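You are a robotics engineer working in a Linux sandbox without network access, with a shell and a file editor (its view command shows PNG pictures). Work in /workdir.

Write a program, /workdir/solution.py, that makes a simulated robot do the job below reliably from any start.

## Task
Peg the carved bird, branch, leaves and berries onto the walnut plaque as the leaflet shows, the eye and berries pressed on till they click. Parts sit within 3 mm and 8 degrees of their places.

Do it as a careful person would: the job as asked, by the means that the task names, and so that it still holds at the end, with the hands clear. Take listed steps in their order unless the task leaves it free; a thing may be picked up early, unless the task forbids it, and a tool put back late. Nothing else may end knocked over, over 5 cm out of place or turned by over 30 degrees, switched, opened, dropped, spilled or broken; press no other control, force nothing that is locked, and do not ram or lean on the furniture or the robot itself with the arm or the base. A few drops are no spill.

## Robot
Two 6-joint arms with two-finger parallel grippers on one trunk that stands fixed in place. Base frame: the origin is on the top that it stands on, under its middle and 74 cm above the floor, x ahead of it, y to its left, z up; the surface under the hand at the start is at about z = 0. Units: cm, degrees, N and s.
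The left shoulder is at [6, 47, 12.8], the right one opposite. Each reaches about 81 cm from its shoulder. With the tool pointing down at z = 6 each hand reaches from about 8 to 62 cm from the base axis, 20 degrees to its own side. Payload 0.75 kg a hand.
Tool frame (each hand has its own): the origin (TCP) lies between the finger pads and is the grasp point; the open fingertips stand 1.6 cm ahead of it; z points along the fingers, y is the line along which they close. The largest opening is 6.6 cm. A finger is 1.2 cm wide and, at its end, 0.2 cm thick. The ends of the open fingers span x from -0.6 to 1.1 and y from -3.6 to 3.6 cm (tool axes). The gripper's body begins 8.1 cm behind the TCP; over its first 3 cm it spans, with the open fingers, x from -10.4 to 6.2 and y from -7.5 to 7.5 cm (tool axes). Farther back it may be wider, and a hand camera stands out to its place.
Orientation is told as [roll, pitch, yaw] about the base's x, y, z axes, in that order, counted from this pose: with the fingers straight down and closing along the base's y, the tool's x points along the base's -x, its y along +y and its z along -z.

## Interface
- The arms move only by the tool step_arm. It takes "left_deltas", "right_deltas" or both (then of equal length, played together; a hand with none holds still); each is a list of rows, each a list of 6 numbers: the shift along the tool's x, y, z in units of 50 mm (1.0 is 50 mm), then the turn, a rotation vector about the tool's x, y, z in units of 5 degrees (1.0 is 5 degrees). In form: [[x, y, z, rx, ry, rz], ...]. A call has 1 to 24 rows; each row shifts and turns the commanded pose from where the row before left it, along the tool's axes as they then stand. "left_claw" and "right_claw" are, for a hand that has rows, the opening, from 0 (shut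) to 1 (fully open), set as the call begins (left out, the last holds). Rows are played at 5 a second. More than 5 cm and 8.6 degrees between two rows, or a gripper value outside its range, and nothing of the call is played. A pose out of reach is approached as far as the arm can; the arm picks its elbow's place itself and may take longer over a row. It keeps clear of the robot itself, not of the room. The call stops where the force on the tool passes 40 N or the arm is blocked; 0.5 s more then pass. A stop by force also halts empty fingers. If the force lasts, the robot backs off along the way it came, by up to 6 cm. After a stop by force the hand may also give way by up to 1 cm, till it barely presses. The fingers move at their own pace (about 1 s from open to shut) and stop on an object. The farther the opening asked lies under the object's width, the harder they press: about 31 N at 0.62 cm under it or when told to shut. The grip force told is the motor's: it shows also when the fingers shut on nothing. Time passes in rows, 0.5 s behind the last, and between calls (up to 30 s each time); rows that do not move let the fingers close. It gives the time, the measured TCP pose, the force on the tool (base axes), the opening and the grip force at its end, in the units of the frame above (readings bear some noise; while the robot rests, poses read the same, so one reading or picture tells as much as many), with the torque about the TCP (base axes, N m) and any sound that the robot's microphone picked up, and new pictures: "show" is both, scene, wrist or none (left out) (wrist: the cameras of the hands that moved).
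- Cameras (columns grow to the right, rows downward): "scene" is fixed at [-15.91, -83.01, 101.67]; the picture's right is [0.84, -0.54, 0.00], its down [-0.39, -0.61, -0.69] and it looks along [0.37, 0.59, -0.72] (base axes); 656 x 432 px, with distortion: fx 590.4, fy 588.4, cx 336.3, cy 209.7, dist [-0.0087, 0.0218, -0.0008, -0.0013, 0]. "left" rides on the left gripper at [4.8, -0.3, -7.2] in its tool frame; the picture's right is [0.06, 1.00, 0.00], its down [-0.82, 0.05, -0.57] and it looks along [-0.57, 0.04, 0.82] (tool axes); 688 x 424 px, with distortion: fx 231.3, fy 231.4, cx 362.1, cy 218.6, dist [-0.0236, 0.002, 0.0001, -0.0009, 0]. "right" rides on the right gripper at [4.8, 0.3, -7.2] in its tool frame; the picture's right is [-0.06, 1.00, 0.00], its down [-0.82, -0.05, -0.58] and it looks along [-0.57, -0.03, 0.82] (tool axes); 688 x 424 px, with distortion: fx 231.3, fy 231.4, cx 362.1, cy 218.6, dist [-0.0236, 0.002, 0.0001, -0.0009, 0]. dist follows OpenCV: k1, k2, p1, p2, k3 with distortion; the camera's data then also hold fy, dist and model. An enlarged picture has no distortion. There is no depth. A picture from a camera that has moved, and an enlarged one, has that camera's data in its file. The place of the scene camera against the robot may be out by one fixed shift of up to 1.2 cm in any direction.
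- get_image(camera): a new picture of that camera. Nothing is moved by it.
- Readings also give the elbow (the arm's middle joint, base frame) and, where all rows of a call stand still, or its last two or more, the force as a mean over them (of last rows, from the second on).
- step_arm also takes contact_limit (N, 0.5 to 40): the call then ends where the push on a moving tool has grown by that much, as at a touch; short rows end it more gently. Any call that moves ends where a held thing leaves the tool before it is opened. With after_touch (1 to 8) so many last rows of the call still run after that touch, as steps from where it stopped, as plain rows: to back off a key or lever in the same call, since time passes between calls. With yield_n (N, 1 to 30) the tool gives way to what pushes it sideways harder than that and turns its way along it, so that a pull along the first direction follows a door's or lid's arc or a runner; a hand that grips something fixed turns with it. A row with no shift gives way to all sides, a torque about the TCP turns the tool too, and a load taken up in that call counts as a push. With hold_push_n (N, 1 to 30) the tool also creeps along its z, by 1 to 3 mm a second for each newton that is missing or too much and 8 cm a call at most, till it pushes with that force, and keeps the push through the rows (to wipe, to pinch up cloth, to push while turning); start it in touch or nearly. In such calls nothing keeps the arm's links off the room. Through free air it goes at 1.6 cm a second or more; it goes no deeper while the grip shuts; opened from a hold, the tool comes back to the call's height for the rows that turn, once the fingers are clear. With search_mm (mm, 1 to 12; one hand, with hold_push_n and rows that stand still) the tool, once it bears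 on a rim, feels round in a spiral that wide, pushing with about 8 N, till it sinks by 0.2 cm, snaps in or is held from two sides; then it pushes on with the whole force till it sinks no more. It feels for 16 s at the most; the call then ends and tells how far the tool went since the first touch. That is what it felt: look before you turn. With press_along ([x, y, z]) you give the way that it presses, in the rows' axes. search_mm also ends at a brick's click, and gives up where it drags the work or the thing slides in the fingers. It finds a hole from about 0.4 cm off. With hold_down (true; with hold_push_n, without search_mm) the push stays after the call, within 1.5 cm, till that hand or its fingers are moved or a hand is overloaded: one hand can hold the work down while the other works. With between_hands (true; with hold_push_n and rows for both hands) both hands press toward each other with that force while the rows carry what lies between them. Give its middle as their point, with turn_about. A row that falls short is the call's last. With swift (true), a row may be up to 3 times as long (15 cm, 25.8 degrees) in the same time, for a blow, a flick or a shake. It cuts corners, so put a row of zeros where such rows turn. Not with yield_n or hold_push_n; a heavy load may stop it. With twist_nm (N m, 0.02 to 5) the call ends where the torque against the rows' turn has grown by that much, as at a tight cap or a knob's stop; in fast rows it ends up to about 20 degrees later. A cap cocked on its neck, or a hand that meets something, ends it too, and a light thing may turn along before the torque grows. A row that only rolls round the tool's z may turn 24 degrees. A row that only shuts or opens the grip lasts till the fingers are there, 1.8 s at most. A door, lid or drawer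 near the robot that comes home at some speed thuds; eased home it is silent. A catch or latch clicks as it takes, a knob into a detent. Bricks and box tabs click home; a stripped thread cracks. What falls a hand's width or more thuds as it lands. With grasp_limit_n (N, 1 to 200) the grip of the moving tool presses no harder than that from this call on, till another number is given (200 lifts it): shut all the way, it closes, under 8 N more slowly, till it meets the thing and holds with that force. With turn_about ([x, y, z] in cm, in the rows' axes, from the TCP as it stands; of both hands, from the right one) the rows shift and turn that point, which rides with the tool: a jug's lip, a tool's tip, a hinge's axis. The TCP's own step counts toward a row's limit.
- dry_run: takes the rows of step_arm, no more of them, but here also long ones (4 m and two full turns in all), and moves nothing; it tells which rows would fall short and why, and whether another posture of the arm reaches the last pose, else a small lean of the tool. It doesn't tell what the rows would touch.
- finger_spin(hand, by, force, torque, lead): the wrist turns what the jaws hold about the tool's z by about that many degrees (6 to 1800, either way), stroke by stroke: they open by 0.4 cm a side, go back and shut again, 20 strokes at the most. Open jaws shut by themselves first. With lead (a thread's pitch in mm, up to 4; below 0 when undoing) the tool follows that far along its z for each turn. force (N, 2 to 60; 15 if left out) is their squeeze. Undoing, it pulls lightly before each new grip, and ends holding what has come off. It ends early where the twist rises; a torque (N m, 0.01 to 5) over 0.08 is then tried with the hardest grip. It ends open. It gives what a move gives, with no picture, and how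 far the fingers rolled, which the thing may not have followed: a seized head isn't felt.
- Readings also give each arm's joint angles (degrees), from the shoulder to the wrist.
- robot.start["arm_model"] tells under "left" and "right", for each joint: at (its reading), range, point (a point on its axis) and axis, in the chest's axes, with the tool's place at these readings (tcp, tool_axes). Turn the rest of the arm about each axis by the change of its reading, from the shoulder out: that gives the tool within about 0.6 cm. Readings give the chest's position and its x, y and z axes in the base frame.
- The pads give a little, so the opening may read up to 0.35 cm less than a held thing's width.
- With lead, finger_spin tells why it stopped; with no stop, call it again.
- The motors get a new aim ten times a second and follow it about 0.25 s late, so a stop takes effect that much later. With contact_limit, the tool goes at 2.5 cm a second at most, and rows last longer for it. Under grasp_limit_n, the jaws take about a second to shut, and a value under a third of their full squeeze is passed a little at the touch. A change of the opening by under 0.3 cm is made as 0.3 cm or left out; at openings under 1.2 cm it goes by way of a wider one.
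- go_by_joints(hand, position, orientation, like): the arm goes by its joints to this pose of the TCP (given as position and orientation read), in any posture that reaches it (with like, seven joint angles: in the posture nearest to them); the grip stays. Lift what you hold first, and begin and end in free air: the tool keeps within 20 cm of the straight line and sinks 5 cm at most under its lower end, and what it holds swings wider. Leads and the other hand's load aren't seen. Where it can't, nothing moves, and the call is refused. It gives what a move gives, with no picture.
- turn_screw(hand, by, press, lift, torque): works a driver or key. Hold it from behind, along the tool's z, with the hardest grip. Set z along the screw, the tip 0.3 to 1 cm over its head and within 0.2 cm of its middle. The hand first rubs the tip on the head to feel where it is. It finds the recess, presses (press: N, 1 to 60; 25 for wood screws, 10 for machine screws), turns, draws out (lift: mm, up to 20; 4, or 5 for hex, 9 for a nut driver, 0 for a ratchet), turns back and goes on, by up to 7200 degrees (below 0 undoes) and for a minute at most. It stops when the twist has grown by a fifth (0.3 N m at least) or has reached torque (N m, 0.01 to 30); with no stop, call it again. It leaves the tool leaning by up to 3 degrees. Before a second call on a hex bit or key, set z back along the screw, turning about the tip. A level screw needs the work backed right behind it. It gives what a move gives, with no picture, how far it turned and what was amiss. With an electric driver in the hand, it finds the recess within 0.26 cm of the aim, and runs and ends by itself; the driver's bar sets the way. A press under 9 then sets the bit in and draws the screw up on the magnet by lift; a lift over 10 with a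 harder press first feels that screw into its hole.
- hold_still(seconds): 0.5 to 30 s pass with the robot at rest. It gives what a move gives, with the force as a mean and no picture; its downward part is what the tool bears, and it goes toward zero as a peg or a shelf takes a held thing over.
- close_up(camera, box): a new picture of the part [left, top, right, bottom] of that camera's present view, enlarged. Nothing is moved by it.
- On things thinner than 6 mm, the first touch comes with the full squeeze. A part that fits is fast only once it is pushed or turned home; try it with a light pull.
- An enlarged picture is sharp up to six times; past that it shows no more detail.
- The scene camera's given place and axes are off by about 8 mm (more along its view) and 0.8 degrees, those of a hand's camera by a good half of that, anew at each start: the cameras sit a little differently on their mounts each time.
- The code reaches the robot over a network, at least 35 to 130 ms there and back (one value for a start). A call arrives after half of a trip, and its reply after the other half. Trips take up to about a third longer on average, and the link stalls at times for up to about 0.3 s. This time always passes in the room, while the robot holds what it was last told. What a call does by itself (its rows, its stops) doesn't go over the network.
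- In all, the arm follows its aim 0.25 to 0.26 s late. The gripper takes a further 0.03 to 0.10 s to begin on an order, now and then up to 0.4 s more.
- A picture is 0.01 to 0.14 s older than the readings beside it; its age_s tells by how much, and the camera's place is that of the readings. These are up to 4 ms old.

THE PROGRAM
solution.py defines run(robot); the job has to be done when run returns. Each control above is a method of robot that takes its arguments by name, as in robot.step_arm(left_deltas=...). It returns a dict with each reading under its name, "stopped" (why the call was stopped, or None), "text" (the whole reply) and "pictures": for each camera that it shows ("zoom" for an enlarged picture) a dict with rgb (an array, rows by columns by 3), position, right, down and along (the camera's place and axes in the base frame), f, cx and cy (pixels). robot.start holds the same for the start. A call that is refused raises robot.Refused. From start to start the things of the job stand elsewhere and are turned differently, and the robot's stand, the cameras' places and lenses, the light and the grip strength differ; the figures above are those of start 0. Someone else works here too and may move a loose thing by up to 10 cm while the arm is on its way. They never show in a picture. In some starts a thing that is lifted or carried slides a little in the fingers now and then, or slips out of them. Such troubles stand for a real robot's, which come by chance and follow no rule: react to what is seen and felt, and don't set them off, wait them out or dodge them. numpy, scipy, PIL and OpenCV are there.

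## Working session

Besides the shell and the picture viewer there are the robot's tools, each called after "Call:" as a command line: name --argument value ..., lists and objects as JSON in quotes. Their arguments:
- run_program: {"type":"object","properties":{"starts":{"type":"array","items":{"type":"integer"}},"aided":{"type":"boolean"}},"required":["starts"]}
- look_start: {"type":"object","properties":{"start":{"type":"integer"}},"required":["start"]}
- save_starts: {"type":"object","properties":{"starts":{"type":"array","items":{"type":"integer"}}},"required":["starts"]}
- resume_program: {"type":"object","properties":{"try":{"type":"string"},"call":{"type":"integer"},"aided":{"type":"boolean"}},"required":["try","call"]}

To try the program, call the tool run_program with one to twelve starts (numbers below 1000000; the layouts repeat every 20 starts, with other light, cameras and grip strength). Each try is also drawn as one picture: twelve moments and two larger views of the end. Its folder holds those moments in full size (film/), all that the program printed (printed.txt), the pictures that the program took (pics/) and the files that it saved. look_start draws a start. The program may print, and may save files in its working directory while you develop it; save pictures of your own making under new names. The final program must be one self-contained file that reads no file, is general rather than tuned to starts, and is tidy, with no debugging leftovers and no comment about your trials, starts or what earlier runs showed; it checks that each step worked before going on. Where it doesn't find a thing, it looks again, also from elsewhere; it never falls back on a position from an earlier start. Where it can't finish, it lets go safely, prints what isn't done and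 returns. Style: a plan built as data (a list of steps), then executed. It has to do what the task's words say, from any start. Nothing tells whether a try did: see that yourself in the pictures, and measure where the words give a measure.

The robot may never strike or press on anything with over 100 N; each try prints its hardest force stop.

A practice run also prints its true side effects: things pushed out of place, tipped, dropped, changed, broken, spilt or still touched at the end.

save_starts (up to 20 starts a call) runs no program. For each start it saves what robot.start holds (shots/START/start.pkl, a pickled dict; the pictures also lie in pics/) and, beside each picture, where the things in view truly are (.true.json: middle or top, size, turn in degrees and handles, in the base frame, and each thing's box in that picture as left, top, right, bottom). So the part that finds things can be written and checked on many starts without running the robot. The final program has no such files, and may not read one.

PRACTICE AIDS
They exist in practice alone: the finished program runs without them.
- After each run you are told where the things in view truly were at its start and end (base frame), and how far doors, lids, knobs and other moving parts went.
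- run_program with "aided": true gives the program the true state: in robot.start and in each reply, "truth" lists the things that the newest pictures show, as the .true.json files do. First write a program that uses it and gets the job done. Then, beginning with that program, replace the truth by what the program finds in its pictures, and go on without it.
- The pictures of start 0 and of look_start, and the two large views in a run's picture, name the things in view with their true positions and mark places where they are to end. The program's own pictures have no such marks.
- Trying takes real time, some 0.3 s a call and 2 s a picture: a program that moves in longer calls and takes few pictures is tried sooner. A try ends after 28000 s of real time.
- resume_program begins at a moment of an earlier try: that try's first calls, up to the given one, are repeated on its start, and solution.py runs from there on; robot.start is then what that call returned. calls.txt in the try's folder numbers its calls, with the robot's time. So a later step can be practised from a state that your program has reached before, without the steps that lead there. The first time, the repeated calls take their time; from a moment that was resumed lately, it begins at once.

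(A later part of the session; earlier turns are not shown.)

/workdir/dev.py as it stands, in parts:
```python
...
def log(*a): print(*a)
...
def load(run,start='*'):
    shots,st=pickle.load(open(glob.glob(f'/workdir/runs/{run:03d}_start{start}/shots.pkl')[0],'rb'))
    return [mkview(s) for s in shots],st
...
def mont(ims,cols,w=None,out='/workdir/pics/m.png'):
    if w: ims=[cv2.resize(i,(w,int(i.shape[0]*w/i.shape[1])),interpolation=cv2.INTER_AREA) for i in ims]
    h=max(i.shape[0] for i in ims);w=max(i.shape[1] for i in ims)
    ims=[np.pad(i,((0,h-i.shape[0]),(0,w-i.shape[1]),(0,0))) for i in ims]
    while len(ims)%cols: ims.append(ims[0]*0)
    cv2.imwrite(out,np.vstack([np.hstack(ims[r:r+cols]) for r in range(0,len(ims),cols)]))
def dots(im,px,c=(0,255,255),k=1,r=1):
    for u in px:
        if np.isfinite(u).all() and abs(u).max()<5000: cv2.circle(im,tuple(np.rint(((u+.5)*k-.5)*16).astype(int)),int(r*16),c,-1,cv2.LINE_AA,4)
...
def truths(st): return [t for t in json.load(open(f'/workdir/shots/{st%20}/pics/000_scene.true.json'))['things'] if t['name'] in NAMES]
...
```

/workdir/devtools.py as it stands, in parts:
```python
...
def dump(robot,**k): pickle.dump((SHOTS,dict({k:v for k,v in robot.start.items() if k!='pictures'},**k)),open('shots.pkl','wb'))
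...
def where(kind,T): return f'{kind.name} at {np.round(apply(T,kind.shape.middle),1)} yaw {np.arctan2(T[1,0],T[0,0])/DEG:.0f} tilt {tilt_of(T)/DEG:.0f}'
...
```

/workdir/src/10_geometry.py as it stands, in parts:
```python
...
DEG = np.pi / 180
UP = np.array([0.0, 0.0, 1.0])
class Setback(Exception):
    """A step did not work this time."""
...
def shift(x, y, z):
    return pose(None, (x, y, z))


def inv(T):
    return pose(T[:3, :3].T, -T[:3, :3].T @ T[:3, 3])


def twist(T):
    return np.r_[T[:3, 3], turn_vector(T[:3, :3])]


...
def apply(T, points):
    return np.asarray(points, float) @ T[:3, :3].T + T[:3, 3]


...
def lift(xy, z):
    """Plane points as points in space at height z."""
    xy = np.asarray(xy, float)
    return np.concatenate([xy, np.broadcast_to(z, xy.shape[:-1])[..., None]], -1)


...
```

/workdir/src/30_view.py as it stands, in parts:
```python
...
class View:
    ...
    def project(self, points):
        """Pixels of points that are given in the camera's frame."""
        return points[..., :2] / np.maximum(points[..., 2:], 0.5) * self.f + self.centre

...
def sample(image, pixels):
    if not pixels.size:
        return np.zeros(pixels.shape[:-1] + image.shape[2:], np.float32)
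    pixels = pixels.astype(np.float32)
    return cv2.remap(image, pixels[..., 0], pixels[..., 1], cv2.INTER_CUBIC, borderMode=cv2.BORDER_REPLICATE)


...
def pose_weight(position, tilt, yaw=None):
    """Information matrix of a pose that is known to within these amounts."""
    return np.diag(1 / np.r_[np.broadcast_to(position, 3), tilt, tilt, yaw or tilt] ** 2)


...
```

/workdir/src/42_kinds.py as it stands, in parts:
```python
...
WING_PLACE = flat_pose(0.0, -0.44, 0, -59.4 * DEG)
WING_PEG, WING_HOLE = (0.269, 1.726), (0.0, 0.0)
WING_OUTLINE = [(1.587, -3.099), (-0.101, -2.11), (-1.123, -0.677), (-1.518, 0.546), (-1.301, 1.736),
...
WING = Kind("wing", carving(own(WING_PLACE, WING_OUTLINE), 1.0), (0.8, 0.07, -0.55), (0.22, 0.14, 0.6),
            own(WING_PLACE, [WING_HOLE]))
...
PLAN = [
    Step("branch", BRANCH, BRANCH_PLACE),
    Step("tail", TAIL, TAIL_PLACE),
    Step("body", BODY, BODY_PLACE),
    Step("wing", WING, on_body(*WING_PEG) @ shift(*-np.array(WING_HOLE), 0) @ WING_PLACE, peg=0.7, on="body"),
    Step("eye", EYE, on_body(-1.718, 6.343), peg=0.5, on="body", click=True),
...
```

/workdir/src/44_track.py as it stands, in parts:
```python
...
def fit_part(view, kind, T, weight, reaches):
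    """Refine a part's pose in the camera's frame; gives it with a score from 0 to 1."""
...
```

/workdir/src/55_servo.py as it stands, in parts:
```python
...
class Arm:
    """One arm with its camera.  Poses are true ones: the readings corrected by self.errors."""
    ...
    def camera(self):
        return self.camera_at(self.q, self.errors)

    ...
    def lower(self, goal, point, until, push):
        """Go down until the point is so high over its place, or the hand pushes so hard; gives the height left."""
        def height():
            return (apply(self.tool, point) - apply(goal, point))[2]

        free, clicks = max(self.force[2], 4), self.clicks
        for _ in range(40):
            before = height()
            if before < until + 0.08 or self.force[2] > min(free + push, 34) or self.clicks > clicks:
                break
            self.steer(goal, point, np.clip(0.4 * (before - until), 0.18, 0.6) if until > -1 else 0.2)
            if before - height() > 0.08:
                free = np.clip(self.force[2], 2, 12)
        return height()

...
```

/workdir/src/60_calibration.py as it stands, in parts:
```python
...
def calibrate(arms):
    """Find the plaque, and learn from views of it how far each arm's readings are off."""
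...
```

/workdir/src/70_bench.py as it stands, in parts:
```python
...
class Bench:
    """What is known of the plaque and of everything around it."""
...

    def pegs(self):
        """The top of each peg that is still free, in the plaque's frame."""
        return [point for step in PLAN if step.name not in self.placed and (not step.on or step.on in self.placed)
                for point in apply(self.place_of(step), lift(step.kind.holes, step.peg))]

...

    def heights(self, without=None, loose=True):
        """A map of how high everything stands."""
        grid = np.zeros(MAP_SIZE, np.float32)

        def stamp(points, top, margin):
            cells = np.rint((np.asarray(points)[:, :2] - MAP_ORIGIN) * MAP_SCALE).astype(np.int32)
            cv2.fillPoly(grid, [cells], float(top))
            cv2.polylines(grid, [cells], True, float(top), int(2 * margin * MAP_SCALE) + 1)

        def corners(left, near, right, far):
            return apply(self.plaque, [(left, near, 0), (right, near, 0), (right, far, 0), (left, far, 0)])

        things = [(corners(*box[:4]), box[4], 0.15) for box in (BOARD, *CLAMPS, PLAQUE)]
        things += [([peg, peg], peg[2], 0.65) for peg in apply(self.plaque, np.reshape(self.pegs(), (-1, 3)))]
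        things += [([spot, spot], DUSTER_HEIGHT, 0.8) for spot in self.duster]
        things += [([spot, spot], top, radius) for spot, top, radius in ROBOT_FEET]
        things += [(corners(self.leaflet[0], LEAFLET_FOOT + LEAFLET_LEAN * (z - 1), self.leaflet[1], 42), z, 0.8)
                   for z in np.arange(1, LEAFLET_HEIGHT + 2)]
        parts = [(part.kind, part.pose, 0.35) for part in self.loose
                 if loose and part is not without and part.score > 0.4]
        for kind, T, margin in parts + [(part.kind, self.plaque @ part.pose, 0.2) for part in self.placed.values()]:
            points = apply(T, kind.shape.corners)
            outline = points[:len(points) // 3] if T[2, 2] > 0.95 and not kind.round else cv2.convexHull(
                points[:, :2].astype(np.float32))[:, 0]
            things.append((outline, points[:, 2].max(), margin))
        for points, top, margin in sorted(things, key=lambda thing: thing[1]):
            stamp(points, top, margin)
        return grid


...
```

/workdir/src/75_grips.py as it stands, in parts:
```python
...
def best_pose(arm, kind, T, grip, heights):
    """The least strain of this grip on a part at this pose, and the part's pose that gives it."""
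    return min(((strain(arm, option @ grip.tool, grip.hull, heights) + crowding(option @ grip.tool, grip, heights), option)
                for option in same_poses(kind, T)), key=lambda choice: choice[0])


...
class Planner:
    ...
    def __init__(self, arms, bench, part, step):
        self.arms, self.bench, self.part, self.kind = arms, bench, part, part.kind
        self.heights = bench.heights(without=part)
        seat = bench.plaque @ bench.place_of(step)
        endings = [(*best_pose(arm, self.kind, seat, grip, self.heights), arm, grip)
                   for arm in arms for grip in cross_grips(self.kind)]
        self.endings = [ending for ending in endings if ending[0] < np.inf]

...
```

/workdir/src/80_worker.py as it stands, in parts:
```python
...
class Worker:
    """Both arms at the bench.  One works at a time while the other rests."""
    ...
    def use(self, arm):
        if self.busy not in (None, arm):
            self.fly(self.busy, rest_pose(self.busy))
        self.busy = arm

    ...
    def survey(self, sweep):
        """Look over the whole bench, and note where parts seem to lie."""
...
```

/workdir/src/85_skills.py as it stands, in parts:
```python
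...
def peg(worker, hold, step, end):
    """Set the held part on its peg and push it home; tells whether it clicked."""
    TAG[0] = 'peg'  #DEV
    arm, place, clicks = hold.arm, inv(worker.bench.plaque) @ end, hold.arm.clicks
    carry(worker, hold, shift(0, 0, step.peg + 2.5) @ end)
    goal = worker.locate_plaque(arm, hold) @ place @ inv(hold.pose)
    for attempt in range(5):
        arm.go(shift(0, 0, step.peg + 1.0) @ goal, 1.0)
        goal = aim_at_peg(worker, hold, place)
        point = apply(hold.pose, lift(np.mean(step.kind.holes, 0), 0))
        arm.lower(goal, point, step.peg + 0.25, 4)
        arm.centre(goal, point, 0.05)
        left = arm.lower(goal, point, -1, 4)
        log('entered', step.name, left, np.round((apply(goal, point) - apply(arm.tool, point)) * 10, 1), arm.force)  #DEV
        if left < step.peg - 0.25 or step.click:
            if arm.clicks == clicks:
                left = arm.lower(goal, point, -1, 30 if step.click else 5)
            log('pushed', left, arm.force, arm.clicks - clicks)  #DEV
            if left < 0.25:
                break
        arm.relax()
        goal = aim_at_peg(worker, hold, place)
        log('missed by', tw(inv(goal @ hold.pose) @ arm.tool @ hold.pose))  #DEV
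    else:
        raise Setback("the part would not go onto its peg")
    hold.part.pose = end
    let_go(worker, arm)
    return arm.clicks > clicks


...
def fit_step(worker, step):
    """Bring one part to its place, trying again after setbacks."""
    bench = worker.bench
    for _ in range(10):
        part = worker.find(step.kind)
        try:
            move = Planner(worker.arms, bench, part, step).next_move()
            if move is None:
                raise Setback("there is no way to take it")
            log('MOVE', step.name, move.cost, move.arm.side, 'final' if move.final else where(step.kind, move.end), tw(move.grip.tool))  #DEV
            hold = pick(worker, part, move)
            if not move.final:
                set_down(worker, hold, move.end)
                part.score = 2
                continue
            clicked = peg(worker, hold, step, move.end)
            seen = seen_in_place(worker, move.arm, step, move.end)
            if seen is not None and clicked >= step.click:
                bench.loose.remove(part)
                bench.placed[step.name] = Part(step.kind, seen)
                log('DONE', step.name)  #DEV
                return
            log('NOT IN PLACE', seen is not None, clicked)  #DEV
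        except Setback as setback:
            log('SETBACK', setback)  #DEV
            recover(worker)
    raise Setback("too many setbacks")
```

```bash
cd /workdir && cat > t1.py <<'E'
from dev import *
vs,_=load(23,0)
ims=[]
for i in (29,30,31):
    v=vs[i];G=v.s['extra']['wing']
    T=inv(v.camera)@G
    T,sc=fit_part(v,WING,T,pose_weight(0.5,6*DEG),(0.7,0.6,0.5,0.35,0.25,0.15,0.1,0.06))
    print(i,sc,twist(inv(G)@v.camera@T))
    S=60
    xs=np.arange(-3.5,3.5,1/S);ys=np.arange(-2.5,2.5,1/S)
    g=lift(np.stack(np.meshgrid(xs,ys),-1),0)
    P=apply(inv(WING_PLACE),g)
    # in outline coordinates
    xs=np.arange(-2.5,2.5,1/S);ys=np.arange(3,-4,-1/S)
    g=lift(np.stack(np.meshgrid(xs,ys),-1),0)
    P=apply(inv(WING_PLACE),g)
    im=sample(v.rgb,v.project(apply(T,P)))
    im=np.ascontiguousarray(np.clip(im*1.8,0,255)[...,::-1].astype('u1'))
    o=apply(WING_PLACE,WING.shape.rings[0])[:,:2]
    dots(im,np.c_[(o[:,0]+2.5)*S,(3-o[:,1])*S],r=2)
    dots(im,np.array([[2.5*S,3*S]]),(0,255,0),r=2)
    ims.append(cv2.resize(im,None,fx=1.5,fy=1.5))
mont(ims,3)
E
python3 t1.py
```

```text
29 0.9020172440159501 [ 0.015 -0.081 -0.153 -0.021 -0.026  0.005]
30 0.7678682262644909 [-0.078 -0.082 -0.074  0.014 -0.006  0.001]
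31 0.7847368454569817 [ 0.059 -0.013 -0.097 -0.041 -0.036 -0.01 ]
```

View /workdir/pics/m.png

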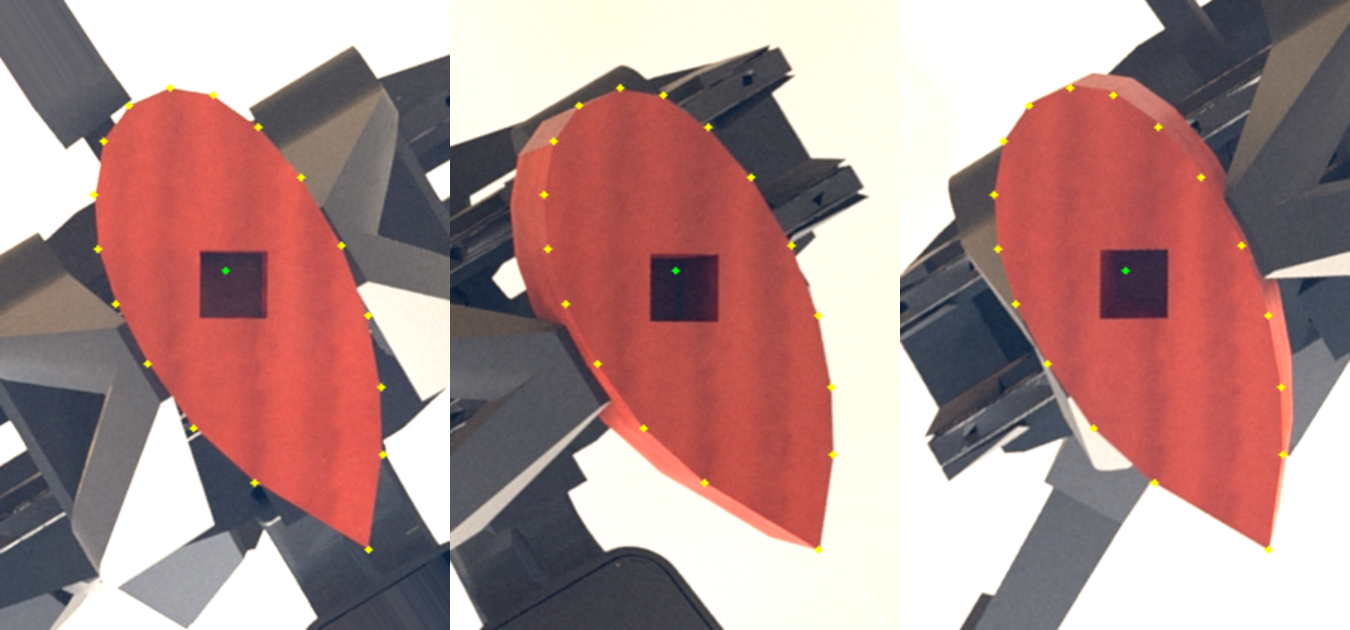

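```bash
cd /workdir && python3 - <<'E'
import re
def sub(f,a,b,n=1):
    s=open(f).read();assert a in s,(f,a);open(f,'w').write(s.replace(a,b,n))
sub('src/42_kinds.py','(0.269, 1.726), (0.0, 0.0)','(0.269, 1.726), (0.096, -0.165)')
sub('src/70_bench.py','''    def pegs(self):
        """The top of each peg that is still free, in the plaque's frame."""
        return [point for step in PLAN if step.name not in self.placed and (not step.on or step.on in self.placed)
                for point''','''    def pegs(self, but=None):
        """The top of each peg that is still free, in the plaque's frame."""
        return [point for step in PLAN
                if step is not but and step.name not in self.placed and (not step.on or step.on in self.placed)
                for point''')
sub('src/70_bench.py','def heights(self, without=None, loose=True):','def heights(self, without=None, loose=True, covering=None):')
sub('src/70_bench.py','np.reshape(self.pegs(), (-1, 3))','np.reshape(self.pegs(covering), (-1, 3))')
sub('src/75_grips.py','''        endings = [(*best_pose(arm, self.kind, seat, grip, self.heights), arm, grip)''','''        heights = bench.heights(without=part, covering=step)
        endings = [(*best_pose(arm, self.kind, seat, grip, heights), arm, grip)''')
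sub('src/85_skills.py','''        left = arm.lower(goal, point, -1, 4)
        log('entered', step.name, left, np.round((apply(goal, point) - apply(arm.tool, point)) * 10, 1), arm.force)  #DEV
        if left < step.peg - 0.25 or step.click:
            if arm.clicks == clicks:
                left = arm.lower(goal, point, -1, 30 if step.click else 5)
''','''        left = arm.lower(goal, point, step.peg - 0.45, 4)
        log('entered', step.name, left, np.round((apply(goal, point) - apply(arm.tool, point)) * 10, 1), arm.force)  #DEV
        if left < step.peg - 0.25 or step.click:
            if arm.clicks == clicks:
                left = arm.lower(shift(0, 0, -left) @ arm.tool, point, -1, 30 if step.click else 4)
''')
sub('src/55_servo.py','np.clip(0.4 * (before - until), 0.18, 0.6) if until > -1 else 0.2','np.clip(0.4 * (before - until), 0.18, 0.6) if until > -1 else 0.2')
sub('src/85_skills.py','''                raise Setback("there is no way to take it")''','''                log('NO WAY', where(step.kind, part.pose)); break''')
E
cat > e10.py <<'E'
def run(robot):
    global TRACE
    try:
        arms=[Arm(robot,s) for s in('left','right')]
        TAG[0]='cal';bench=Bench(calibrate(arms));w=Worker(arms,bench);w.survey(0)
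        for step in PLAN:
            TRACE=step.name in('eye','berry 1')
            try: fit_step(w,step)
            except Setback as e: log('GAVE UP',step.name,e)
        w.use(None)
    finally: dump(robot)
E
./build.sh devtools.py e10.py; python3 -c "
from dev import *
for st in range(20): print(st,[(t['name'].split()[-1],t.get('tilt',t.get('lean'))) for t in truths(st)][:1], truths(st)[0] if st==0 else '')" | head -2
```

```text
0 [('branch', 0)] {'name': 'carved branch', 'centre': [47.2, 1.6, 2.0], 'size': [11.4, 3.5, 1.6], 'yaw': 81.0, 'tilt': 0, 'foot_top_z': [1.2, 2.8], 'box': [362, 172, 386, 192]}
1 [('branch', 0)] 
```

Call:
run_program --starts '[10]'

```text
start 10: the program ran to its end; ended at 1466 s after 1288 calls; force stops 0; side effects: pk cloth was pushed out of place; picture: runs/024_start10/film.png
truly, at the start (base frame, cm): carved branch middle [47.8, 1.9, 2.0], turned 76.0 degrees; carved bird body middle [30.2, 21.3, 2.4], turned -84.0 degrees; carved tail middle [20.5, 26.2, 2.0], turned -156.0 degrees; carved wing middle [46.0, 29.8, 1.9], turned 2.0 degrees; carved leaf middle [30.2, -21.0, 2.0], turned 139.0 degrees; carved leaf middle [20.5, -16.9, 2.0], turned 123.0 degrees; carved leaf middle [18.5, -10.3, 0.8], turned 130.0 degrees; carved leaf middle [18.7, -24.0, 0.8], turned -66.0 degrees; carved leaf middle [42.0, -19.5, 2.0], turned -30.0 degrees; eye bead middle [48.5, -7.2, 1.7], turned 41.0 degrees; wooden berry middle [46.8, -19.0, 2.0], turned -94.0 degrees; wooden berry middle [49.3, -30.7, 2.0], turned 169.0 degrees; wooden berry middle [37.6, -33.4, 2.0], turned -136.0 degrees; walnut plaque middle [32.7, 0.0, 2.6], turned -90.0 degrees; bird plaque project board middle [36.2, 0.0, 1.0], turned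 -90.0 degrees; leaflet middle [64.1, -2.2, 13.3], turned -91.0 degrees
truly, at the end (base frame, cm): carved branch middle [27.3, -5.9, 4.6], turned 77.0 degrees; carved bird body middle [21.9, 0.1, 4.6], turned 77.0 degrees; carved tail middle [29.7, 1.6, 4.5], turned 77.0 degrees; carved wing middle [23.5, 1.0, 5.8], turned 77.0 degrees; carved leaf middle [19.6, -4.6, 4.2], turned -84.0 degrees; carved leaf middle [24.7, -32.1, 2.0], turned 129.0 degrees; carved leaf middle [19.8, -10.4, 0.8], turned 126.0 degrees; carved leaf middle [18.7, -24.0, 0.8], turned -66.0 degrees; carved leaf middle [48.9, -15.0, 2.4], turned 48.0 degrees; eye bead middle [52.6, 3.2, 1.7], turned -34.0 degrees; wooden berry middle [30.4, -6.1, 4.7], turned 169.0 degrees; wooden berry middle [55.0, -42.7, 2.0], turned 175.0 degrees; wooden berry middle [43.6, -46.7, 2.0], turned -130.0 degrees; duster middle [32.9, -55.6, 2.0], its own corners [[41.7, -52.0, 0.1], [31.6, -62.0, 0.1], [32.4, -51.9, 0.1], [38.3, -51.8, 3.6]], 15% lying open; bird plaque project board middle [38.5, -13.8, 1.0], turned -84.0 degrees; yellow plug middle [11.5, -65.3, 0.7], turned -90.0 degrees
y 0.81 [ 0.3  0.5 -0.5]mm [ 2.9 -2.6 -0.2]deg
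[1196 s301 1358s] plaque 0.03 [-0.6 -0.3 -0.1]mm [-0.  -0.   0.1]deg
[1196 s301 1358s] SETBACK the plaque was not seen
[1200 s302 1362s] inspect 0.99 berry at [30.7 -6.2  4.7] yaw -0 tilt 3
[1200 s302 1362s] MOVE berry 3 0.0 right final [ 3.6  0.  19. ]mm [  0. 180.   0.]deg
[1202 s303 1366s] track berry 0.91 [-0.3  0.4  1.4]mm [-0.2 -0.1  0. ]deg
[1213 s303 1376s] gripped 1.48 of 1.6 [ 0.3 -0.6  0.9]mm [0.2 0.5 0.1]deg
[1215 s304 1378s] track berry 0.9 [ 0.6  0.1 -0.1]mm [ 1.  -7.2  0.4]deg
[1217 s305 1382s] track berry 0.89 [-0.2  0.2 -0.5]mm [ 1.4 -3.  -0.4]deg
[1218 s306 1382s] plaque 0.04 [ 0.2 -0.5  0.1]mm [-0. -0.  0.]deg
[1218 s306 1382s] SETBACK the plaque was not seen
[1222 s307 1387s] inspect 0.98 berry at [30.6 -6.3  4.7] yaw 1 tilt 3
[1222 s307 1387s] MOVE berry 3 0.0 right final [ 3.6  0.  19. ]mm [  0. 180.   0.]deg
[1224 s308 1391s] track berry 0.95 [-0.5  0.1  1.5]mm [-0.1 -0.3 -0.1]deg
[1234 s308 1400s] gripped 1.48 of 1.6 [-0.1  0.5  0.3]mm [ 0.9  0.1 -0.1]deg
[1236 s309 1402s] track berry 0.93 [ 0.8  0.1 -0.5]mm [ 0.9 -7.7 -0.2]deg
[1238 s310 1406s] track berry 0.93 [-0.3  0.3 -0.6]mm [ 1.8 -3.2 -0.7]deg
[1239 s311 1406s] plaque 0.07 [-1.2 -2.5  1.2]mm [-0.  -0.  -0.2]deg
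[1239 s311 1406s] SETBACK the plaque was not seen
[1243 s312 1411s] inspect 0.98 berry at [30.7 -6.1  4.7] yaw 0 tilt 3
[1243 s312 1411s] MOVE berry 3 0.0 right final [ 3.6  0.  19. ]mm [  0. 180.   0.]deg
[1245 s313 1415s] track berry 0.91 [-0.5  0.2  1.6]mm [-0.  -0.2  0.4]deg
[1257 s313 1426s] gripped 1.48 of 1.6 [ 0.5 -0.8  1.4]mm [-0.4 -0.2 -0.1]deg
[1259 s314 1428s] track berry 0.9 [ 0.8  0.  -0.3]mm [ 1.1 -7.3  0.5]deg
[1261 s315 1432s] track berry 0.94 [-0.1  0.2 -0.3]mm [ 1.5 -2.7 -0.2]deg
[1262 s316 1432s] plaque 0.07 [-0.7 -2.2  0.6]mm [-0.  -0.  -0.1]deg
[1262 s316 1432s] SETBACK the plaque was not seen
[1266 s317 1436s] inspect 0.99 berry at [30.7 -6.3  4.7] yaw 1 tilt 3
[1266 s317 1436s] MOVE berry 3 0.0 right final [ 3.6  0.  19. ]mm [  0. 180.   0.]deg
[1268 s318 1440s] track berry 0.92 [-0.1 -0.   1.3]mm [-0.  -0.2 -0. ]deg
[1282 s318 1453s] gripped 1.48 of 1.6 [-0.3  0.1  1.9]mm [-0.1  0.1  0.1]deg
[1284 s319 1455s] track berry 0.87 [ 0.7  0.  -0.1]mm [ 1.1 -6.9 -1.3]deg
[1286 s320 1459s] track berry 0.99 [-0.7  0.1 -0.3]mm [ 1.1 -3.3 -0.6]deg
[1287 s321 1459s] plaque 0.06 [ 1.3 -2.   0.7]mm [0. 0. 0.]deg
[1287 s321 1459s] SETBACK the plaque was not seen
[1289 s321 1463s] GAVE UP berry 3 too many setbacks
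```

```bash
cd /workdir && grep -v "steer" runs/024_start10/printed.txt | cut -c1-170 | head -130
```

```text
[3 s0 0s] fingers 0.89 [-0.   -0.57  0.1  -0.    0.    0.  ]
[5 s1 3s] fingers 0.97 [-0.25  0.06  0.84  0.    0.   -0.  ]
[57 s25 95s] survey (np.float64(-19.05), np.float64(23.55)) 67 leaf 42,-20 0.92; leaf 31,-21 0.92; wing 47,29 0.88; berry 47,-19 0.85; eye 49,-7 0.82; berry 50,-31 0.75; 
[59 s26 105s] inspect 0.98 branch at [48.1  1.9  2. ] yaw 82 tilt 0
[59 s26 105s] MOVE branch 1.48 left final [-2.  -0.7 18.5]mm [  -0. -160.   -0.]deg
[62 s27 113s] track branch 0.13 [ 2.3  1.1 -4.7]mm [1.3 0.9 8. ]deg
[62 s27 113s] SETBACK the part is no longer where it was seen
[66 s28 118s] inspect 0.38 branch at [47.5  7.6  2.2] yaw 97 tilt 173
[68 s29 123s] inspect 0.5 branch at [47.9  7.6  2.3] yaw 80 tilt 72
[89 s39 145s] survey (np.float64(-19.05), np.float64(23.55)) 67 leaf 42,-20 0.92; leaf 31,-21 0.91; wing 47,30 0.88; berry 47,-19 0.84; eye 49,-7 0.84; branch 48,7 0.79; 
[92 s40 158s] inspect 0.96 branch at [48.2  7.5  2. ] yaw 81 tilt 4
[92 s40 158s] MOVE branch 0.66 left final [-16.2  -1.7  19.1]mm [  -0. -170.   -0.]deg
[94 s41 161s] track branch 0.78 [-0.2  0.1  1.8]mm [ 0.1  3.  -0.2]deg
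[106 s41 172s] gripped 1.48 of 1.68 [ 0.2 -0.6 -0.7]mm [0.3 0.5 0.3]deg
[108 s42 174s] track branch 0.87 [-0.2 -4.  -0.5]mm [-5.1 -0.7 -9.1]deg
[110 s43 179s] track branch 0.89 [-0.1  0.9 -0.5]mm [ 4.5 -0.3 -0.1]deg
[111 s44 179s] plaque 0.94 [ 0.1  0.2 -0.1]mm [-0.  -0.1 -0. ]deg
[113 s45 181s] track branch 0.89 [-0.   0.1  0.3]mm [ 0.4  0.4 -0.1]deg
[114 s46 181s] plaque 0.93 [-0.2 -0.3  0.2]mm [ 0.1 -0.  -0.1]deg
[122 s46 188s] entered branch 0.5 [-0.6  0.6 -5. ] [ 2.4 -1.7  5.8]
[126 s46 191s] pushed 0.05 [ 4.2 -7.6 12.5] 0
[131 s47 196s] plaque 0.69 [-0.1 -0.1  0.2]mm [-0.1  0.  -0. ]deg
[132 s48 196s] track branch 0.89 [ 0.5 -0.3  0.7]mm [-3.5  1.5  0.4]deg
[132 s48 196s] DONE branch
[134 s49 198s] inspect 0.85 tail at [21.1 26.1  1.9] yaw 131 tilt 1
[134 s49 198s] MOVE tail 0.21 left final [-1.1 -0.1 20.3]mm [-179.3    0.    15.7]deg
[136 s50 201s] track tail 0.94 [ 0.4 -0.1  0.8]mm [ 0.  -0.5 -0.4]deg
[144 s50 209s] gripped 2.17 of 2.28 [-0.4 -0.2 -0.4]mm [0.1 0.2 0.2]deg
[146 s51 211s] track tail 0.92 [ 0.  -0.4 -0.4]mm [-0.3  0.6  0.1]deg
[148 s52 214s] track tail 0.74 [ 0.2  0.  -0.2]mm [-0.  -1.1  0. ]deg
[149 s53 214s] plaque 0.89 [-0.3 -0.1 -0. ]mm [ 0.1 -0.   0. ]deg
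[151 s54 216s] track tail 0.72 [0.  0.1 0.1]mm [0.3 0.3 0. ]deg
[152 s55 216s] plaque 0.87 [-0.1  0.   0.1]mm [ 0.2 -0.   0.1]deg
[167 s55 228s] entered tail 0.3 [ 0.1 -0.4 -3. ] [-7.9 18.5  0. ]
[173 s55 233s] pushed 0.03 [ 2.6 -8.9 16.9] 0
[178 s56 238s] plaque 0.75 [ 0.1  0.1 -0.2]mm [ 0.1 -0.1  0.1]deg
[179 s57 238s] track tail 0.87 [0.2 0.3 1. ]mm [ 1.1 -1.  -0.3]deg
[179 s57 238s] DONE tail
[181 s58 241s] inspect 0.91 body at [30.1 21.3  2. ] yaw -152 tilt 2
[181 s58 241s] MOVE body 0.01 left final [-3.6 -0.2 19. ]mm [180.  -0.   0.]deg
[183 s59 244s] track body 0.92 [ 0.3 -0.3  0.3]mm [-0.1 -2.8 -0.4]deg
[193 s59 254s] gripped 4.94 of 5.03 [ 0.4 -0.2  0.5]mm [-0.3  0.4  0. ]deg
[195 s60 255s] track body 0.88 [-0.1 -0.2 -0.2]mm [ 0.1 -0.  -0.4]deg
[197 s61 258s] track body 0.88 [-0.   0.  -0.1]mm [0.2 0.  0.1]deg
[198 s62 258s] plaque 0.84 [-0.   0.1  0. ]mm [ 0.  -0.   0.1]deg
[200 s63 260s] track body 0.87 [-0.  0.  0.]mm [-0.  -0.1 -0. ]deg
[201 s64 260s] plaque 0.76 [0.1 0.1 0.2]mm [-0.1 -0.1  0. ]deg
[206 s64 264s] entered body 0.43 [ 0.5  0.3 -4.3] [ 3.3 -8.1  6.3]
[211 s64 268s] pushed 0.05 [ 6.5 -8.6 13.9] 0
[216 s65 273s] plaque 0.68 [ 0.4  0.3 -0.2]mm [-0.1 -0.1  0. ]deg
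[217 s66 273s] track body 0.82 [0.4 0.1 1. ]mm [-0.6 -0.3 -0.2]deg
[217 s66 273s] DONE body
[219 s67 277s] inspect 0.98 wing at [46.6 29.7  1.9] yaw -57 tilt 3
[219 s67 277s] MOVE wing 0.24 left final [-3.6  2.1 19. ]mm [180.  -0.   0.]deg
[221 s68 280s] track wing 0.88 [ 0.1 -0.  -0.4]mm [-0.9 -1.2  0.1]deg
[231 s68 289s] gripped 2.43 of 2.52 [ 0.8 -0.1 -0.4]mm [-0.3  0.1 -0. ]deg
[233 s69 291s] track wing 0.66 [-1.4 -0.4 -1.5]mm [-3.5  1.5 -0.3]deg
[235 s70 294s] track wing 0.85 [0.6 0.4 0. ]mm [4.2 0.2 0.2]deg
[236 s71 294s] plaque 0.87 [0.1 0.3 0.1]mm [0.1 0.1 0.1]deg
[238 s72 296s] track wing 0.68 [-0.8  0.4 -1.1]mm [ 3.  -0.5  0.5]deg
[239 s73 296s] plaque 0.88 [0.8 0.3 0.1]mm [ 0.1 -0.  -0.1]deg
[247 s73 303s] entered wing 0.51 [-0.1 -0.1 -5.1] [ 12.3 -17.7  14.2]
[249 s74 304s] track wing 0.63 [ 0.  -0.   0.1]mm [ 0.   0.  -0.1]deg
[250 s75 304s] plaque 0.87 [0.4 0.3 0. ]mm [ 0.1 -0.  -0.1]deg
[250 s75 304s] missed by [0.1 0.2 5.3]mm [0.6 0.1 0.3]deg
[252 s76 306s] track wing 0.68 [-0.5  0.1  0.3]mm [ 1.5 -4.7 -1.1]deg
[253 s77 306s] plaque 0.88 [ 0.4  0.4 -0. ]mm [ 0.2 -0.1 -0. ]deg
[272 s77 322s] entered wing 0.47 [ 0.1  0.6 -4.7] [ 3.4 -6.1 23. ]
[274 s78 323s] track wing 0.74 [ 0.1 -0.2  1.3]mm [-2.5  4.3 -1.6]deg
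[275 s79 323s] plaque 0.83 [0.2 0.6 0.1]mm [ 0.   0.1 -0.1]deg
[275 s79 323s] missed by [0.8 0.7 5.9]mm [-1.4  4.2 -1.6]deg
[277 s80 325s] track wing 0.76 [-0.1 -0.  -0.2]mm [-0.6  1.   0. ]deg
[278 s81 325s] plaque 0.78 [ 0.5  0.5 -0.2]mm [ 0.  -0.1 -0. ]deg
[294 s81 339s] entered wing 0.59 [-0.3 -0.  -5.9] [ 13.1 -20.2  10. ]
[296 s82 339s] track wing 0.9 [ 0.5 -0.   0. ]mm [-1.2  3.2  0.8]deg
[297 s83 339s] plaque 0.78 [0.1 0.5 0. ]mm [ 0.1 -0.1 -0. ]deg
[297 s83 339s] missed by [0.3 1.1 5.7]mm [0.  3.8 0.8]deg
[299 s84 341s] track wing 0.91 [ 0. -0.  0.]mm [-0.2  0.2  0. ]deg
[300 s85 341s] plaque 0.9 [ 0.1  0.5 -0.1]mm [ 0.1  0.  -0.1]deg
[307 s85 347s] entered wing 0.28 [-0.5 -0.7 -2.8] [ 13.1 -19.    2.2]
[312 s85 351s] pushed -0.09 [ 14.3 -19.3   6.9] 0
[317 s86 356s] plaque 0.92 [ 0.2  0.5 -0.2]mm [-0.  -0.1 -0. ]deg
[318 s87 356s] track wing 0.91 [-0.9 -0.4 -1.4]mm [-0.3  1.6 -0.8]deg
[318 s87 356s] DONE wing
[321 s88 364s] inspect 1.0 eye at [48.8 -7.3  1.6] yaw -0 tilt 0
[321 s88 364s] MOVE eye 0.45 right final [ 5.8  0.  19.1]mm [  -0. -170.   -0.]deg
[323 s89 366s] track eye 0.83 [-0.1 -0.2 -0.2]mm [ 0.4 -0.   0.1]deg
[338 s89 379s] gripped 0.87 of 1.0 [-0.1 -1.5  1.5]mm [-0.4  0.4 -0.3]deg
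[340 s90 381s] track eye 0.77 [-0.5 -0.2  0.5]mm [-0.4 -0.2 -0.5]deg
[342 s91 384s] track eye 0.3 [ 1.   1.1 -1.9]mm [ 6.8 -2.7 -0.5]deg
[342 s91 384s] SETBACK the part was not seen between the fingers
[346 s92 388s] inspect 0 False
[367 s102 412s] survey (np.float64(-19.05), np.float64(23.55)) 63 leaf 42,-20 0.92; leaf 30,-21 0.91; berry 47,-19 0.86; berry 38,-34 0.74; berry 50,-31 0.74; leaf 19,-10
[370 s103 420s] inspect 0.27 eye at [54.3  7.3  1. ] yaw -35 tilt 80
[372 s104 421s] inspect 0.28 eye at [54.3  7.2  0.2] yaw 35 tilt 88
[406 s120 461s] survey (np.float64(-19.05), np.float64(23.55)) 63 leaf 42,-20 0.90; leaf 30,-21 0.89; berry 50,-31 0.82; berry 38,-34 0.79; berry 47,-19 0.70; leaf 19,-24
[410 s121 470s] inspect 0.35 eye at [54.3  7.2  0.6] yaw 3 tilt 178
[412 s122 472s] inspect 0.28 eye at [54.4  7.2  0.6] yaw -85 tilt 86
[449 s140 514s] survey (np.float64(-19.05), np.float64(23.55)) 63 leaf 42,-20 0.93; leaf 30,-21 0.91; berry 47,-19 0.85; berry 50,-31 0.84; berry 38,-34 0.80; leaf 19,-10
[453 s141 525s] inspect 0.33 eye at [54.3  7.2  0.6] yaw 6 tilt 176
[455 s142 527s] inspect 0.42 eye at [54.3  7.2  0.3] yaw -9 tilt 177
[457 s143 528s] inspect 0.33 eye at [54.5  7.4  0.3] yaw -146 tilt 89
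[459 s144 530s] inspect 0.3 eye at [54.3  7.3  0.8] yaw -32 tilt 80
[461 s145 532s] inspect 0.28 eye at [43.1  5.   1.8] yaw 180 tilt 93
[463 s146 533s] inspect 0.28 eye at [43.1  5.   1.8] yaw 179 tilt 89
[463 s146 533s] GAVE UP eye no eye was found
[467 s147 543s] inspect 0.99 leaf at [ 42.3 -19.6   1.8] yaw -30 tilt 1
[467 s147 543s] MOVE leaf 1 1.7 right final [-8.   0.  18.5]mm [177.3  -0.   31.3]deg
[469 s148 548s] track leaf 0.99 [-0.5  0.2  0.8]mm [-0.5  0.2  0.1]deg
[479 s148 558s] gripped 2.2 of 2.19 [-0.6 -0.8  0.4]mm [-0.  -0.2  0.2]deg
[481 s149 560s] track leaf 0.99 [-0.3 -0.2 -0. ]mm [-1.7  0.  -0.2]deg
[483 s150 564s] track leaf 0.97 [-0.   0.2  0.2]mm [ 1.4  0.5 -0.1]deg
[484 s151 564s] plaque 0.93 [ 1.1 -0.6 -0.7]mm [-0.1  0.  -0.2]deg
[486 s152 566s] track leaf 0.96 [0.  0.1 0.1]mm [ 0.6 -0.7 -0.1]deg
[487 s153 566s] plaque 0.89 [ 1.1 -0.1 -0.6]mm [-0.1 -0.  -0.2]deg
[503 s153 579s] entered leaf 1 0.51 [ 0.1 -0.3 -5.1] [1.2 4.5 5.6]
[506 s153 582s] pushed 0.15 [ 5.3 10.8 11.4] 0
[511 s154 588s] plaque 0.72 [0.8 0.5 0.3]mm [ 0. -0. -0.]deg
[512 s155 588s] track leaf 0.98 [ 0.2 -0.5  0.9]mm [ 0.4 -0.8 -0.3]deg
[512 s155 588s] DONE leaf 1
[514 s156 591s] inspect 0.99 leaf at [ 30.5 -21.    1.9] yaw 139 tilt 1
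[514 s156 591s] MOVE leaf 2 0.83 right final [-1.3  0.  21. ]mm [  0. 160.   0.]deg
[516 s157 594s] track leaf 0.9 [ 0.   0.4 -0.9]mm [-1.   0.6 -0.1]deg
[525 s157 603s] gripped 2.2 of 2.19 [ 0.8 -0.4  1.1]mm [-0.4 -0.4 -0.6]deg
[527 s158 605s] track leaf 0.89 [ 0.3 -0.1 -0.3]mm [ 0.3 -0.2  0.1]deg
[529 s159 610s] track leaf 0.89 [-0.4  0.   0.3]mm [ 0.   0.2 -0. ]deg
[530 s160 610s] plaque 0.88 [0.9 0.6 0.2]mm [-0.2 -0.2  0.1]deg
[532 s161 612s] track leaf 0.85 [-0.1  0.   0.1]mm [ 0.1 -0.  -0. ]deg
[533 s162 612s] plaque 0.88 [0.2 0.6 0.1]mm [ 0.1 -0.2  0.1]deg
[543 s162 620s] entered leaf 2 0.49 [ 1.1  1.3 -4.9] [ 8.  15.4  3.7]
```

View /workdir/runs/024_start10/film.png

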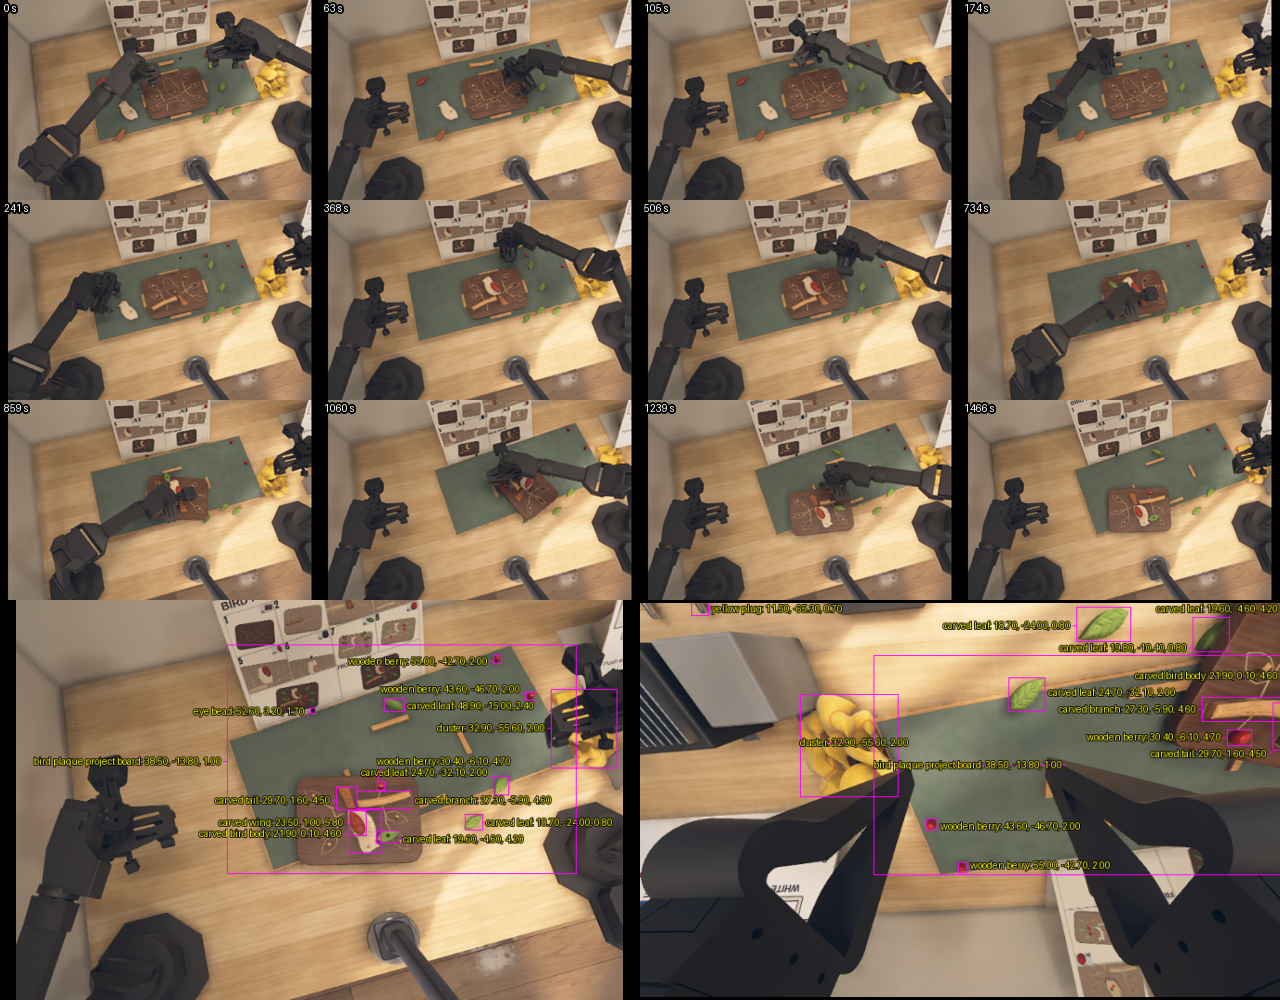

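```bash
cd /workdir && grep -v "steer" runs/024_start10/printed.txt | cut -c1-150 | sed -n '131,215p'
```

```text
[549 s162 625s] pushed 0.07 [ 6.8 14.  12.4] 0
[554 s163 631s] plaque 0.74 [1.  0.6 0. ]mm [-0.  -0.   0.4]deg
[555 s164 631s] track leaf 0.88 [-0.5  0.6  0.5]mm [ 0.  -0.6 -0.7]deg
[555 s164 631s] DONE leaf 2
[557 s165 634s] inspect 0.99 leaf at [ 18.8 -10.2   0.7] yaw 130 tilt 1
[557 s165 634s] NO WAY leaf at [ 18.8 -10.2   0.7] yaw 130 tilt 1
[557 s165 634s] GAVE UP leaf 3 too many setbacks
[559 s166 635s] inspect 0.98 leaf at [ 18.9 -10.2   0.7] yaw 130 tilt 1
[559 s166 635s] NO WAY leaf at [ 18.9 -10.2   0.7] yaw 130 tilt 1
[559 s166 635s] GAVE UP leaf 4 too many setbacks
[561 s167 637s] inspect 0.99 leaf at [ 18.8 -10.2   0.7] yaw 130 tilt 1
[561 s167 637s] NO WAY leaf at [ 18.8 -10.2   0.7] yaw 130 tilt 1
[561 s167 637s] GAVE UP leaf 5 too many setbacks
[563 s168 640s] inspect 0.99 berry at [ 47.1 -19.1   1.9] yaw -0 tilt 1
[563 s168 640s] MOVE berry 1 0.11 right final [ 3.6  0.  19. ]mm [  0. 180.   0.]deg
[565 s169 642s] track berry 0.88 [ 0.1  0.1 -0.2]mm [ 0.3 -0.9  0.5]deg
[578 s169 654s] gripped 1.48 of 1.6 [ 0.6 -0.1 -0.1]mm [ 0.2 -1.1 -0.5]deg
[580 s170 656s] track berry 0.93 [ 0.4 -0.1 -0.7]mm [-0.3 -0.3 -1.4]deg
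[582 s171 661s] track berry 0.86 [ 0.1 -0.1 -0.4]mm [-0.4  0.3 -1.4]deg
[583 s172 661s] plaque 0.93 [0.8 0.4 0.8]mm [-0.5  0.2 -0. ]deg
[585 s173 663s] track berry 0.88 [-0.2  0.1  0.3]mm [0.4 0.  0.3]deg
[586 s174 663s] plaque 0.92 [0.8 0.2 0.8]mm [-0.5  0.2 -0. ]deg
[594 s174 670s] entered berry 1 0.68 [ 0.2 -0.4 -6.8] [ 8.8 22.5  6.4]
[613 s174 685s] REPLY None ['heard: snap']
[627 s174 697s] pushed -0.4 [ 1.2  7.7 36.1] 0
[632 s175 703s] plaque 0.86 [-0.   0.7  0.7]mm [-0.3  0.3  0. ]deg
[633 s176 703s] track berry 0.97 [ 0.2 -0.2  0.1]mm [ 0.2 -0.8 -0.2]deg
[633 s176 703s] NOT IN PLACE True False
[636 s177 711s] inspect 0.96 berry at [26.3  5.   3.8] yaw -0 tilt 1
[636 s177 711s] MOVE berry 1 0.0 left final [ 3.6  0.  19. ]mm [  0. 180.   0.]deg
[638 s178 714s] track berry 0.96 [-0.6  0.1  0.9]mm [ 0.1  0.2 -0.5]deg
[650 s178 726s] gripped 1.48 of 1.6 [ 1.2 -0.1  1.9]mm [-0.6  0.1  0.3]deg
[652 s179 727s] track berry 0.91 [-0.4  0.1 -0.4]mm [-0.3  4.  -1.1]deg
[654 s180 732s] track berry 0.9 [ 0.3 -0.2 -0.6]mm [-1.1  2.6  0.2]deg
[655 s181 732s] plaque 0.26 [-0.7  1.9 -0.4]mm [-0.1 -0.1 -0.3]deg
[655 s181 732s] SETBACK the plaque was not seen
[659 s182 737s] inspect 0.96 berry at [25.7  5.8  4.9] yaw 4 tilt 2
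[659 s182 737s] MOVE berry 1 0.0 left final [ 3.6  0.  19. ]mm [  0. 180.   0.]deg
[661 s183 740s] track berry 0.92 [-1.   0.6  0.3]mm [0.9 0.3 0. ]deg
[672 s183 751s] gripped 1.48 of 1.6 [-0.5 -1.   1.6]mm [-0.5 -0.1  0.1]deg
[674 s184 753s] track berry 0.9 [ 0.2  0.1 -1.2]mm [-0.3  4.2  0.8]deg
[676 s185 757s] track berry 0.94 [-0.8 -0.2 -0.8]mm [-1.2  1.8  0.7]deg
[677 s186 757s] plaque 0.22 [ 0.7  0.5 -0.1]mm [-0.1 -0.1  0. ]deg
[677 s186 757s] SETBACK the plaque was not seen
[681 s187 762s] inspect 0.96 berry at [25.4  6.   4.9] yaw -4 tilt 2
[681 s187 762s] MOVE berry 1 0.0 left final [ 3.6  0.  19. ]mm [  0. 180.   0.]deg
[683 s188 765s] track berry 0.94 [-0.   0.2  0.6]mm [ 0.3 -0.3  0.5]deg
[694 s188 776s] gripped 1.48 of 1.6 [ 0.  -0.1  0.5]mm [-0.9  0.1  0.3]deg
[696 s189 778s] track berry 0.92 [-0.7  0.1 -1. ]mm [-0.5  4.5 -0.2]deg
[698 s190 781s] track berry 0.92 [-0.4 -0.2 -0.8]mm [-1.4  1.6  0.2]deg
[699 s191 781s] plaque 0.31 [ 0.9 -0.   0.9]mm [ 0.2  0.2 -0.7]deg
[699 s191 781s] SETBACK the plaque was not seen
[703 s192 786s] inspect 0.96 berry at [25.4  5.9  4.9] yaw 12 tilt 2
[703 s192 786s] MOVE berry 1 0.0 left final [ 3.6  0.  19. ]mm [  0. 180.   0.]deg
[705 s193 790s] track berry 0.96 [-0.3  0.3 -0. ]mm [ 0.8 -0.5 -0. ]deg
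[717 s193 801s] gripped 1.48 of 1.6 [-1.4 -0.3  0.2]mm [ 0.4 -0.2  0.2]deg
[719 s194 803s] track berry 0.9 [-0.4  0.2 -0.7]mm [-0.6  5.2 -0. ]deg
[721 s195 808s] track berry 0.99 [-0.8 -0.3 -0.7]mm [-1.7  2.5  0.1]deg
[722 s196 808s] plaque 0.26 [0.3 0.1 1.2]mm [0.  0.  0.1]deg
[722 s196 808s] SETBACK the plaque was not seen
[726 s197 813s] inspect 0.95 berry at [25.5  6.4  5. ] yaw 19 tilt 3
[726 s197 813s] MOVE berry 1 0.0 left final [ 3.6  0.  19. ]mm [  0. 180.   0.]deg
[728 s198 817s] track berry 0.94 [-0.6  0.1  0.3]mm [ 0.8 -0.1  0.5]deg
[738 s198 827s] gripped 1.48 of 1.6 [ 0.8  0.6 -0.2]mm [ 0.5 -0.3  0.3]deg
[740 s199 828s] track berry 0.92 [-0.5  0.3 -0.7]mm [ 0.1  5.1 -2.1]deg
[742 s200 832s] track berry 0.92 [-1.3 -0.5 -0.7]mm [-3.2 -0.3 -0. ]deg
[743 s201 832s] plaque 0.28 [ 0.4 -0.1 -2.1]mm [0.1 0.  0.1]deg
[743 s201 832s] SETBACK the plaque was not seen
[747 s202 838s] inspect 0.96 berry at [25.3  6.4  5.1] yaw 18 tilt 3
[747 s202 838s] MOVE berry 1 0.0 left final [ 3.6  0.  19. ]mm [  0. 180.   0.]deg
[749 s203 842s] track berry 0.97 [-0.4  0.5 -0.1]mm [ 0.6 -0.5 -0.6]deg
[761 s203 853s] gripped 1.48 of 1.6 [-0.8 -0.1  0.9]mm [-0.4 -0.2  0.4]deg
[763 s204 855s] track berry 0.93 [-0.7  0.3 -0.3]mm [ 0.3  5.2 -1.5]deg
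[765 s205 859s] track berry 0.96 [-2.8 -0.4 -0.9]mm [-2.6  0.  -1.4]deg
[766 s206 859s] plaque 0.24 [-0.2 -1.3  0.7]mm [-0.   0.  -0.1]deg
[766 s206 859s] SETBACK the plaque was not seen
[770 s207 864s] inspect 0.96 berry at [25.5  6.7  5.1] yaw -6 tilt 3
[770 s207 864s] MOVE berry 1 0.0 left final [ 3.6  0.  19. ]mm [  0. 180.   0.]deg
[772 s208 868s] track berry 0.91 [-0.4  0.7  0.2]mm [ 0.6 -0.1 -0.2]deg
[783 s208 878s] gripped 1.48 of 1.6 [-0.7 -0.1  0.8]mm [-0.6  0.1  0. ]deg
[785 s209 880s] track berry 0.89 [-0.5  0.1 -0.8]mm [-0.4  4.9  0.8]deg
[787 s210 883s] track berry 0.95 [-3.2 -0.3 -0.8]mm [-3.1 -0.7 -1.1]deg
[788 s211 883s] plaque 0.27 [-0.1 -0.5  0.1]mm [ 0.1 -0.  -0.5]deg
[788 s211 883s] SETBACK the plaque was not seen
[792 s212 888s] inspect 0.97 berry at [25.4  6.8  5.1] yaw 9 tilt 3
```

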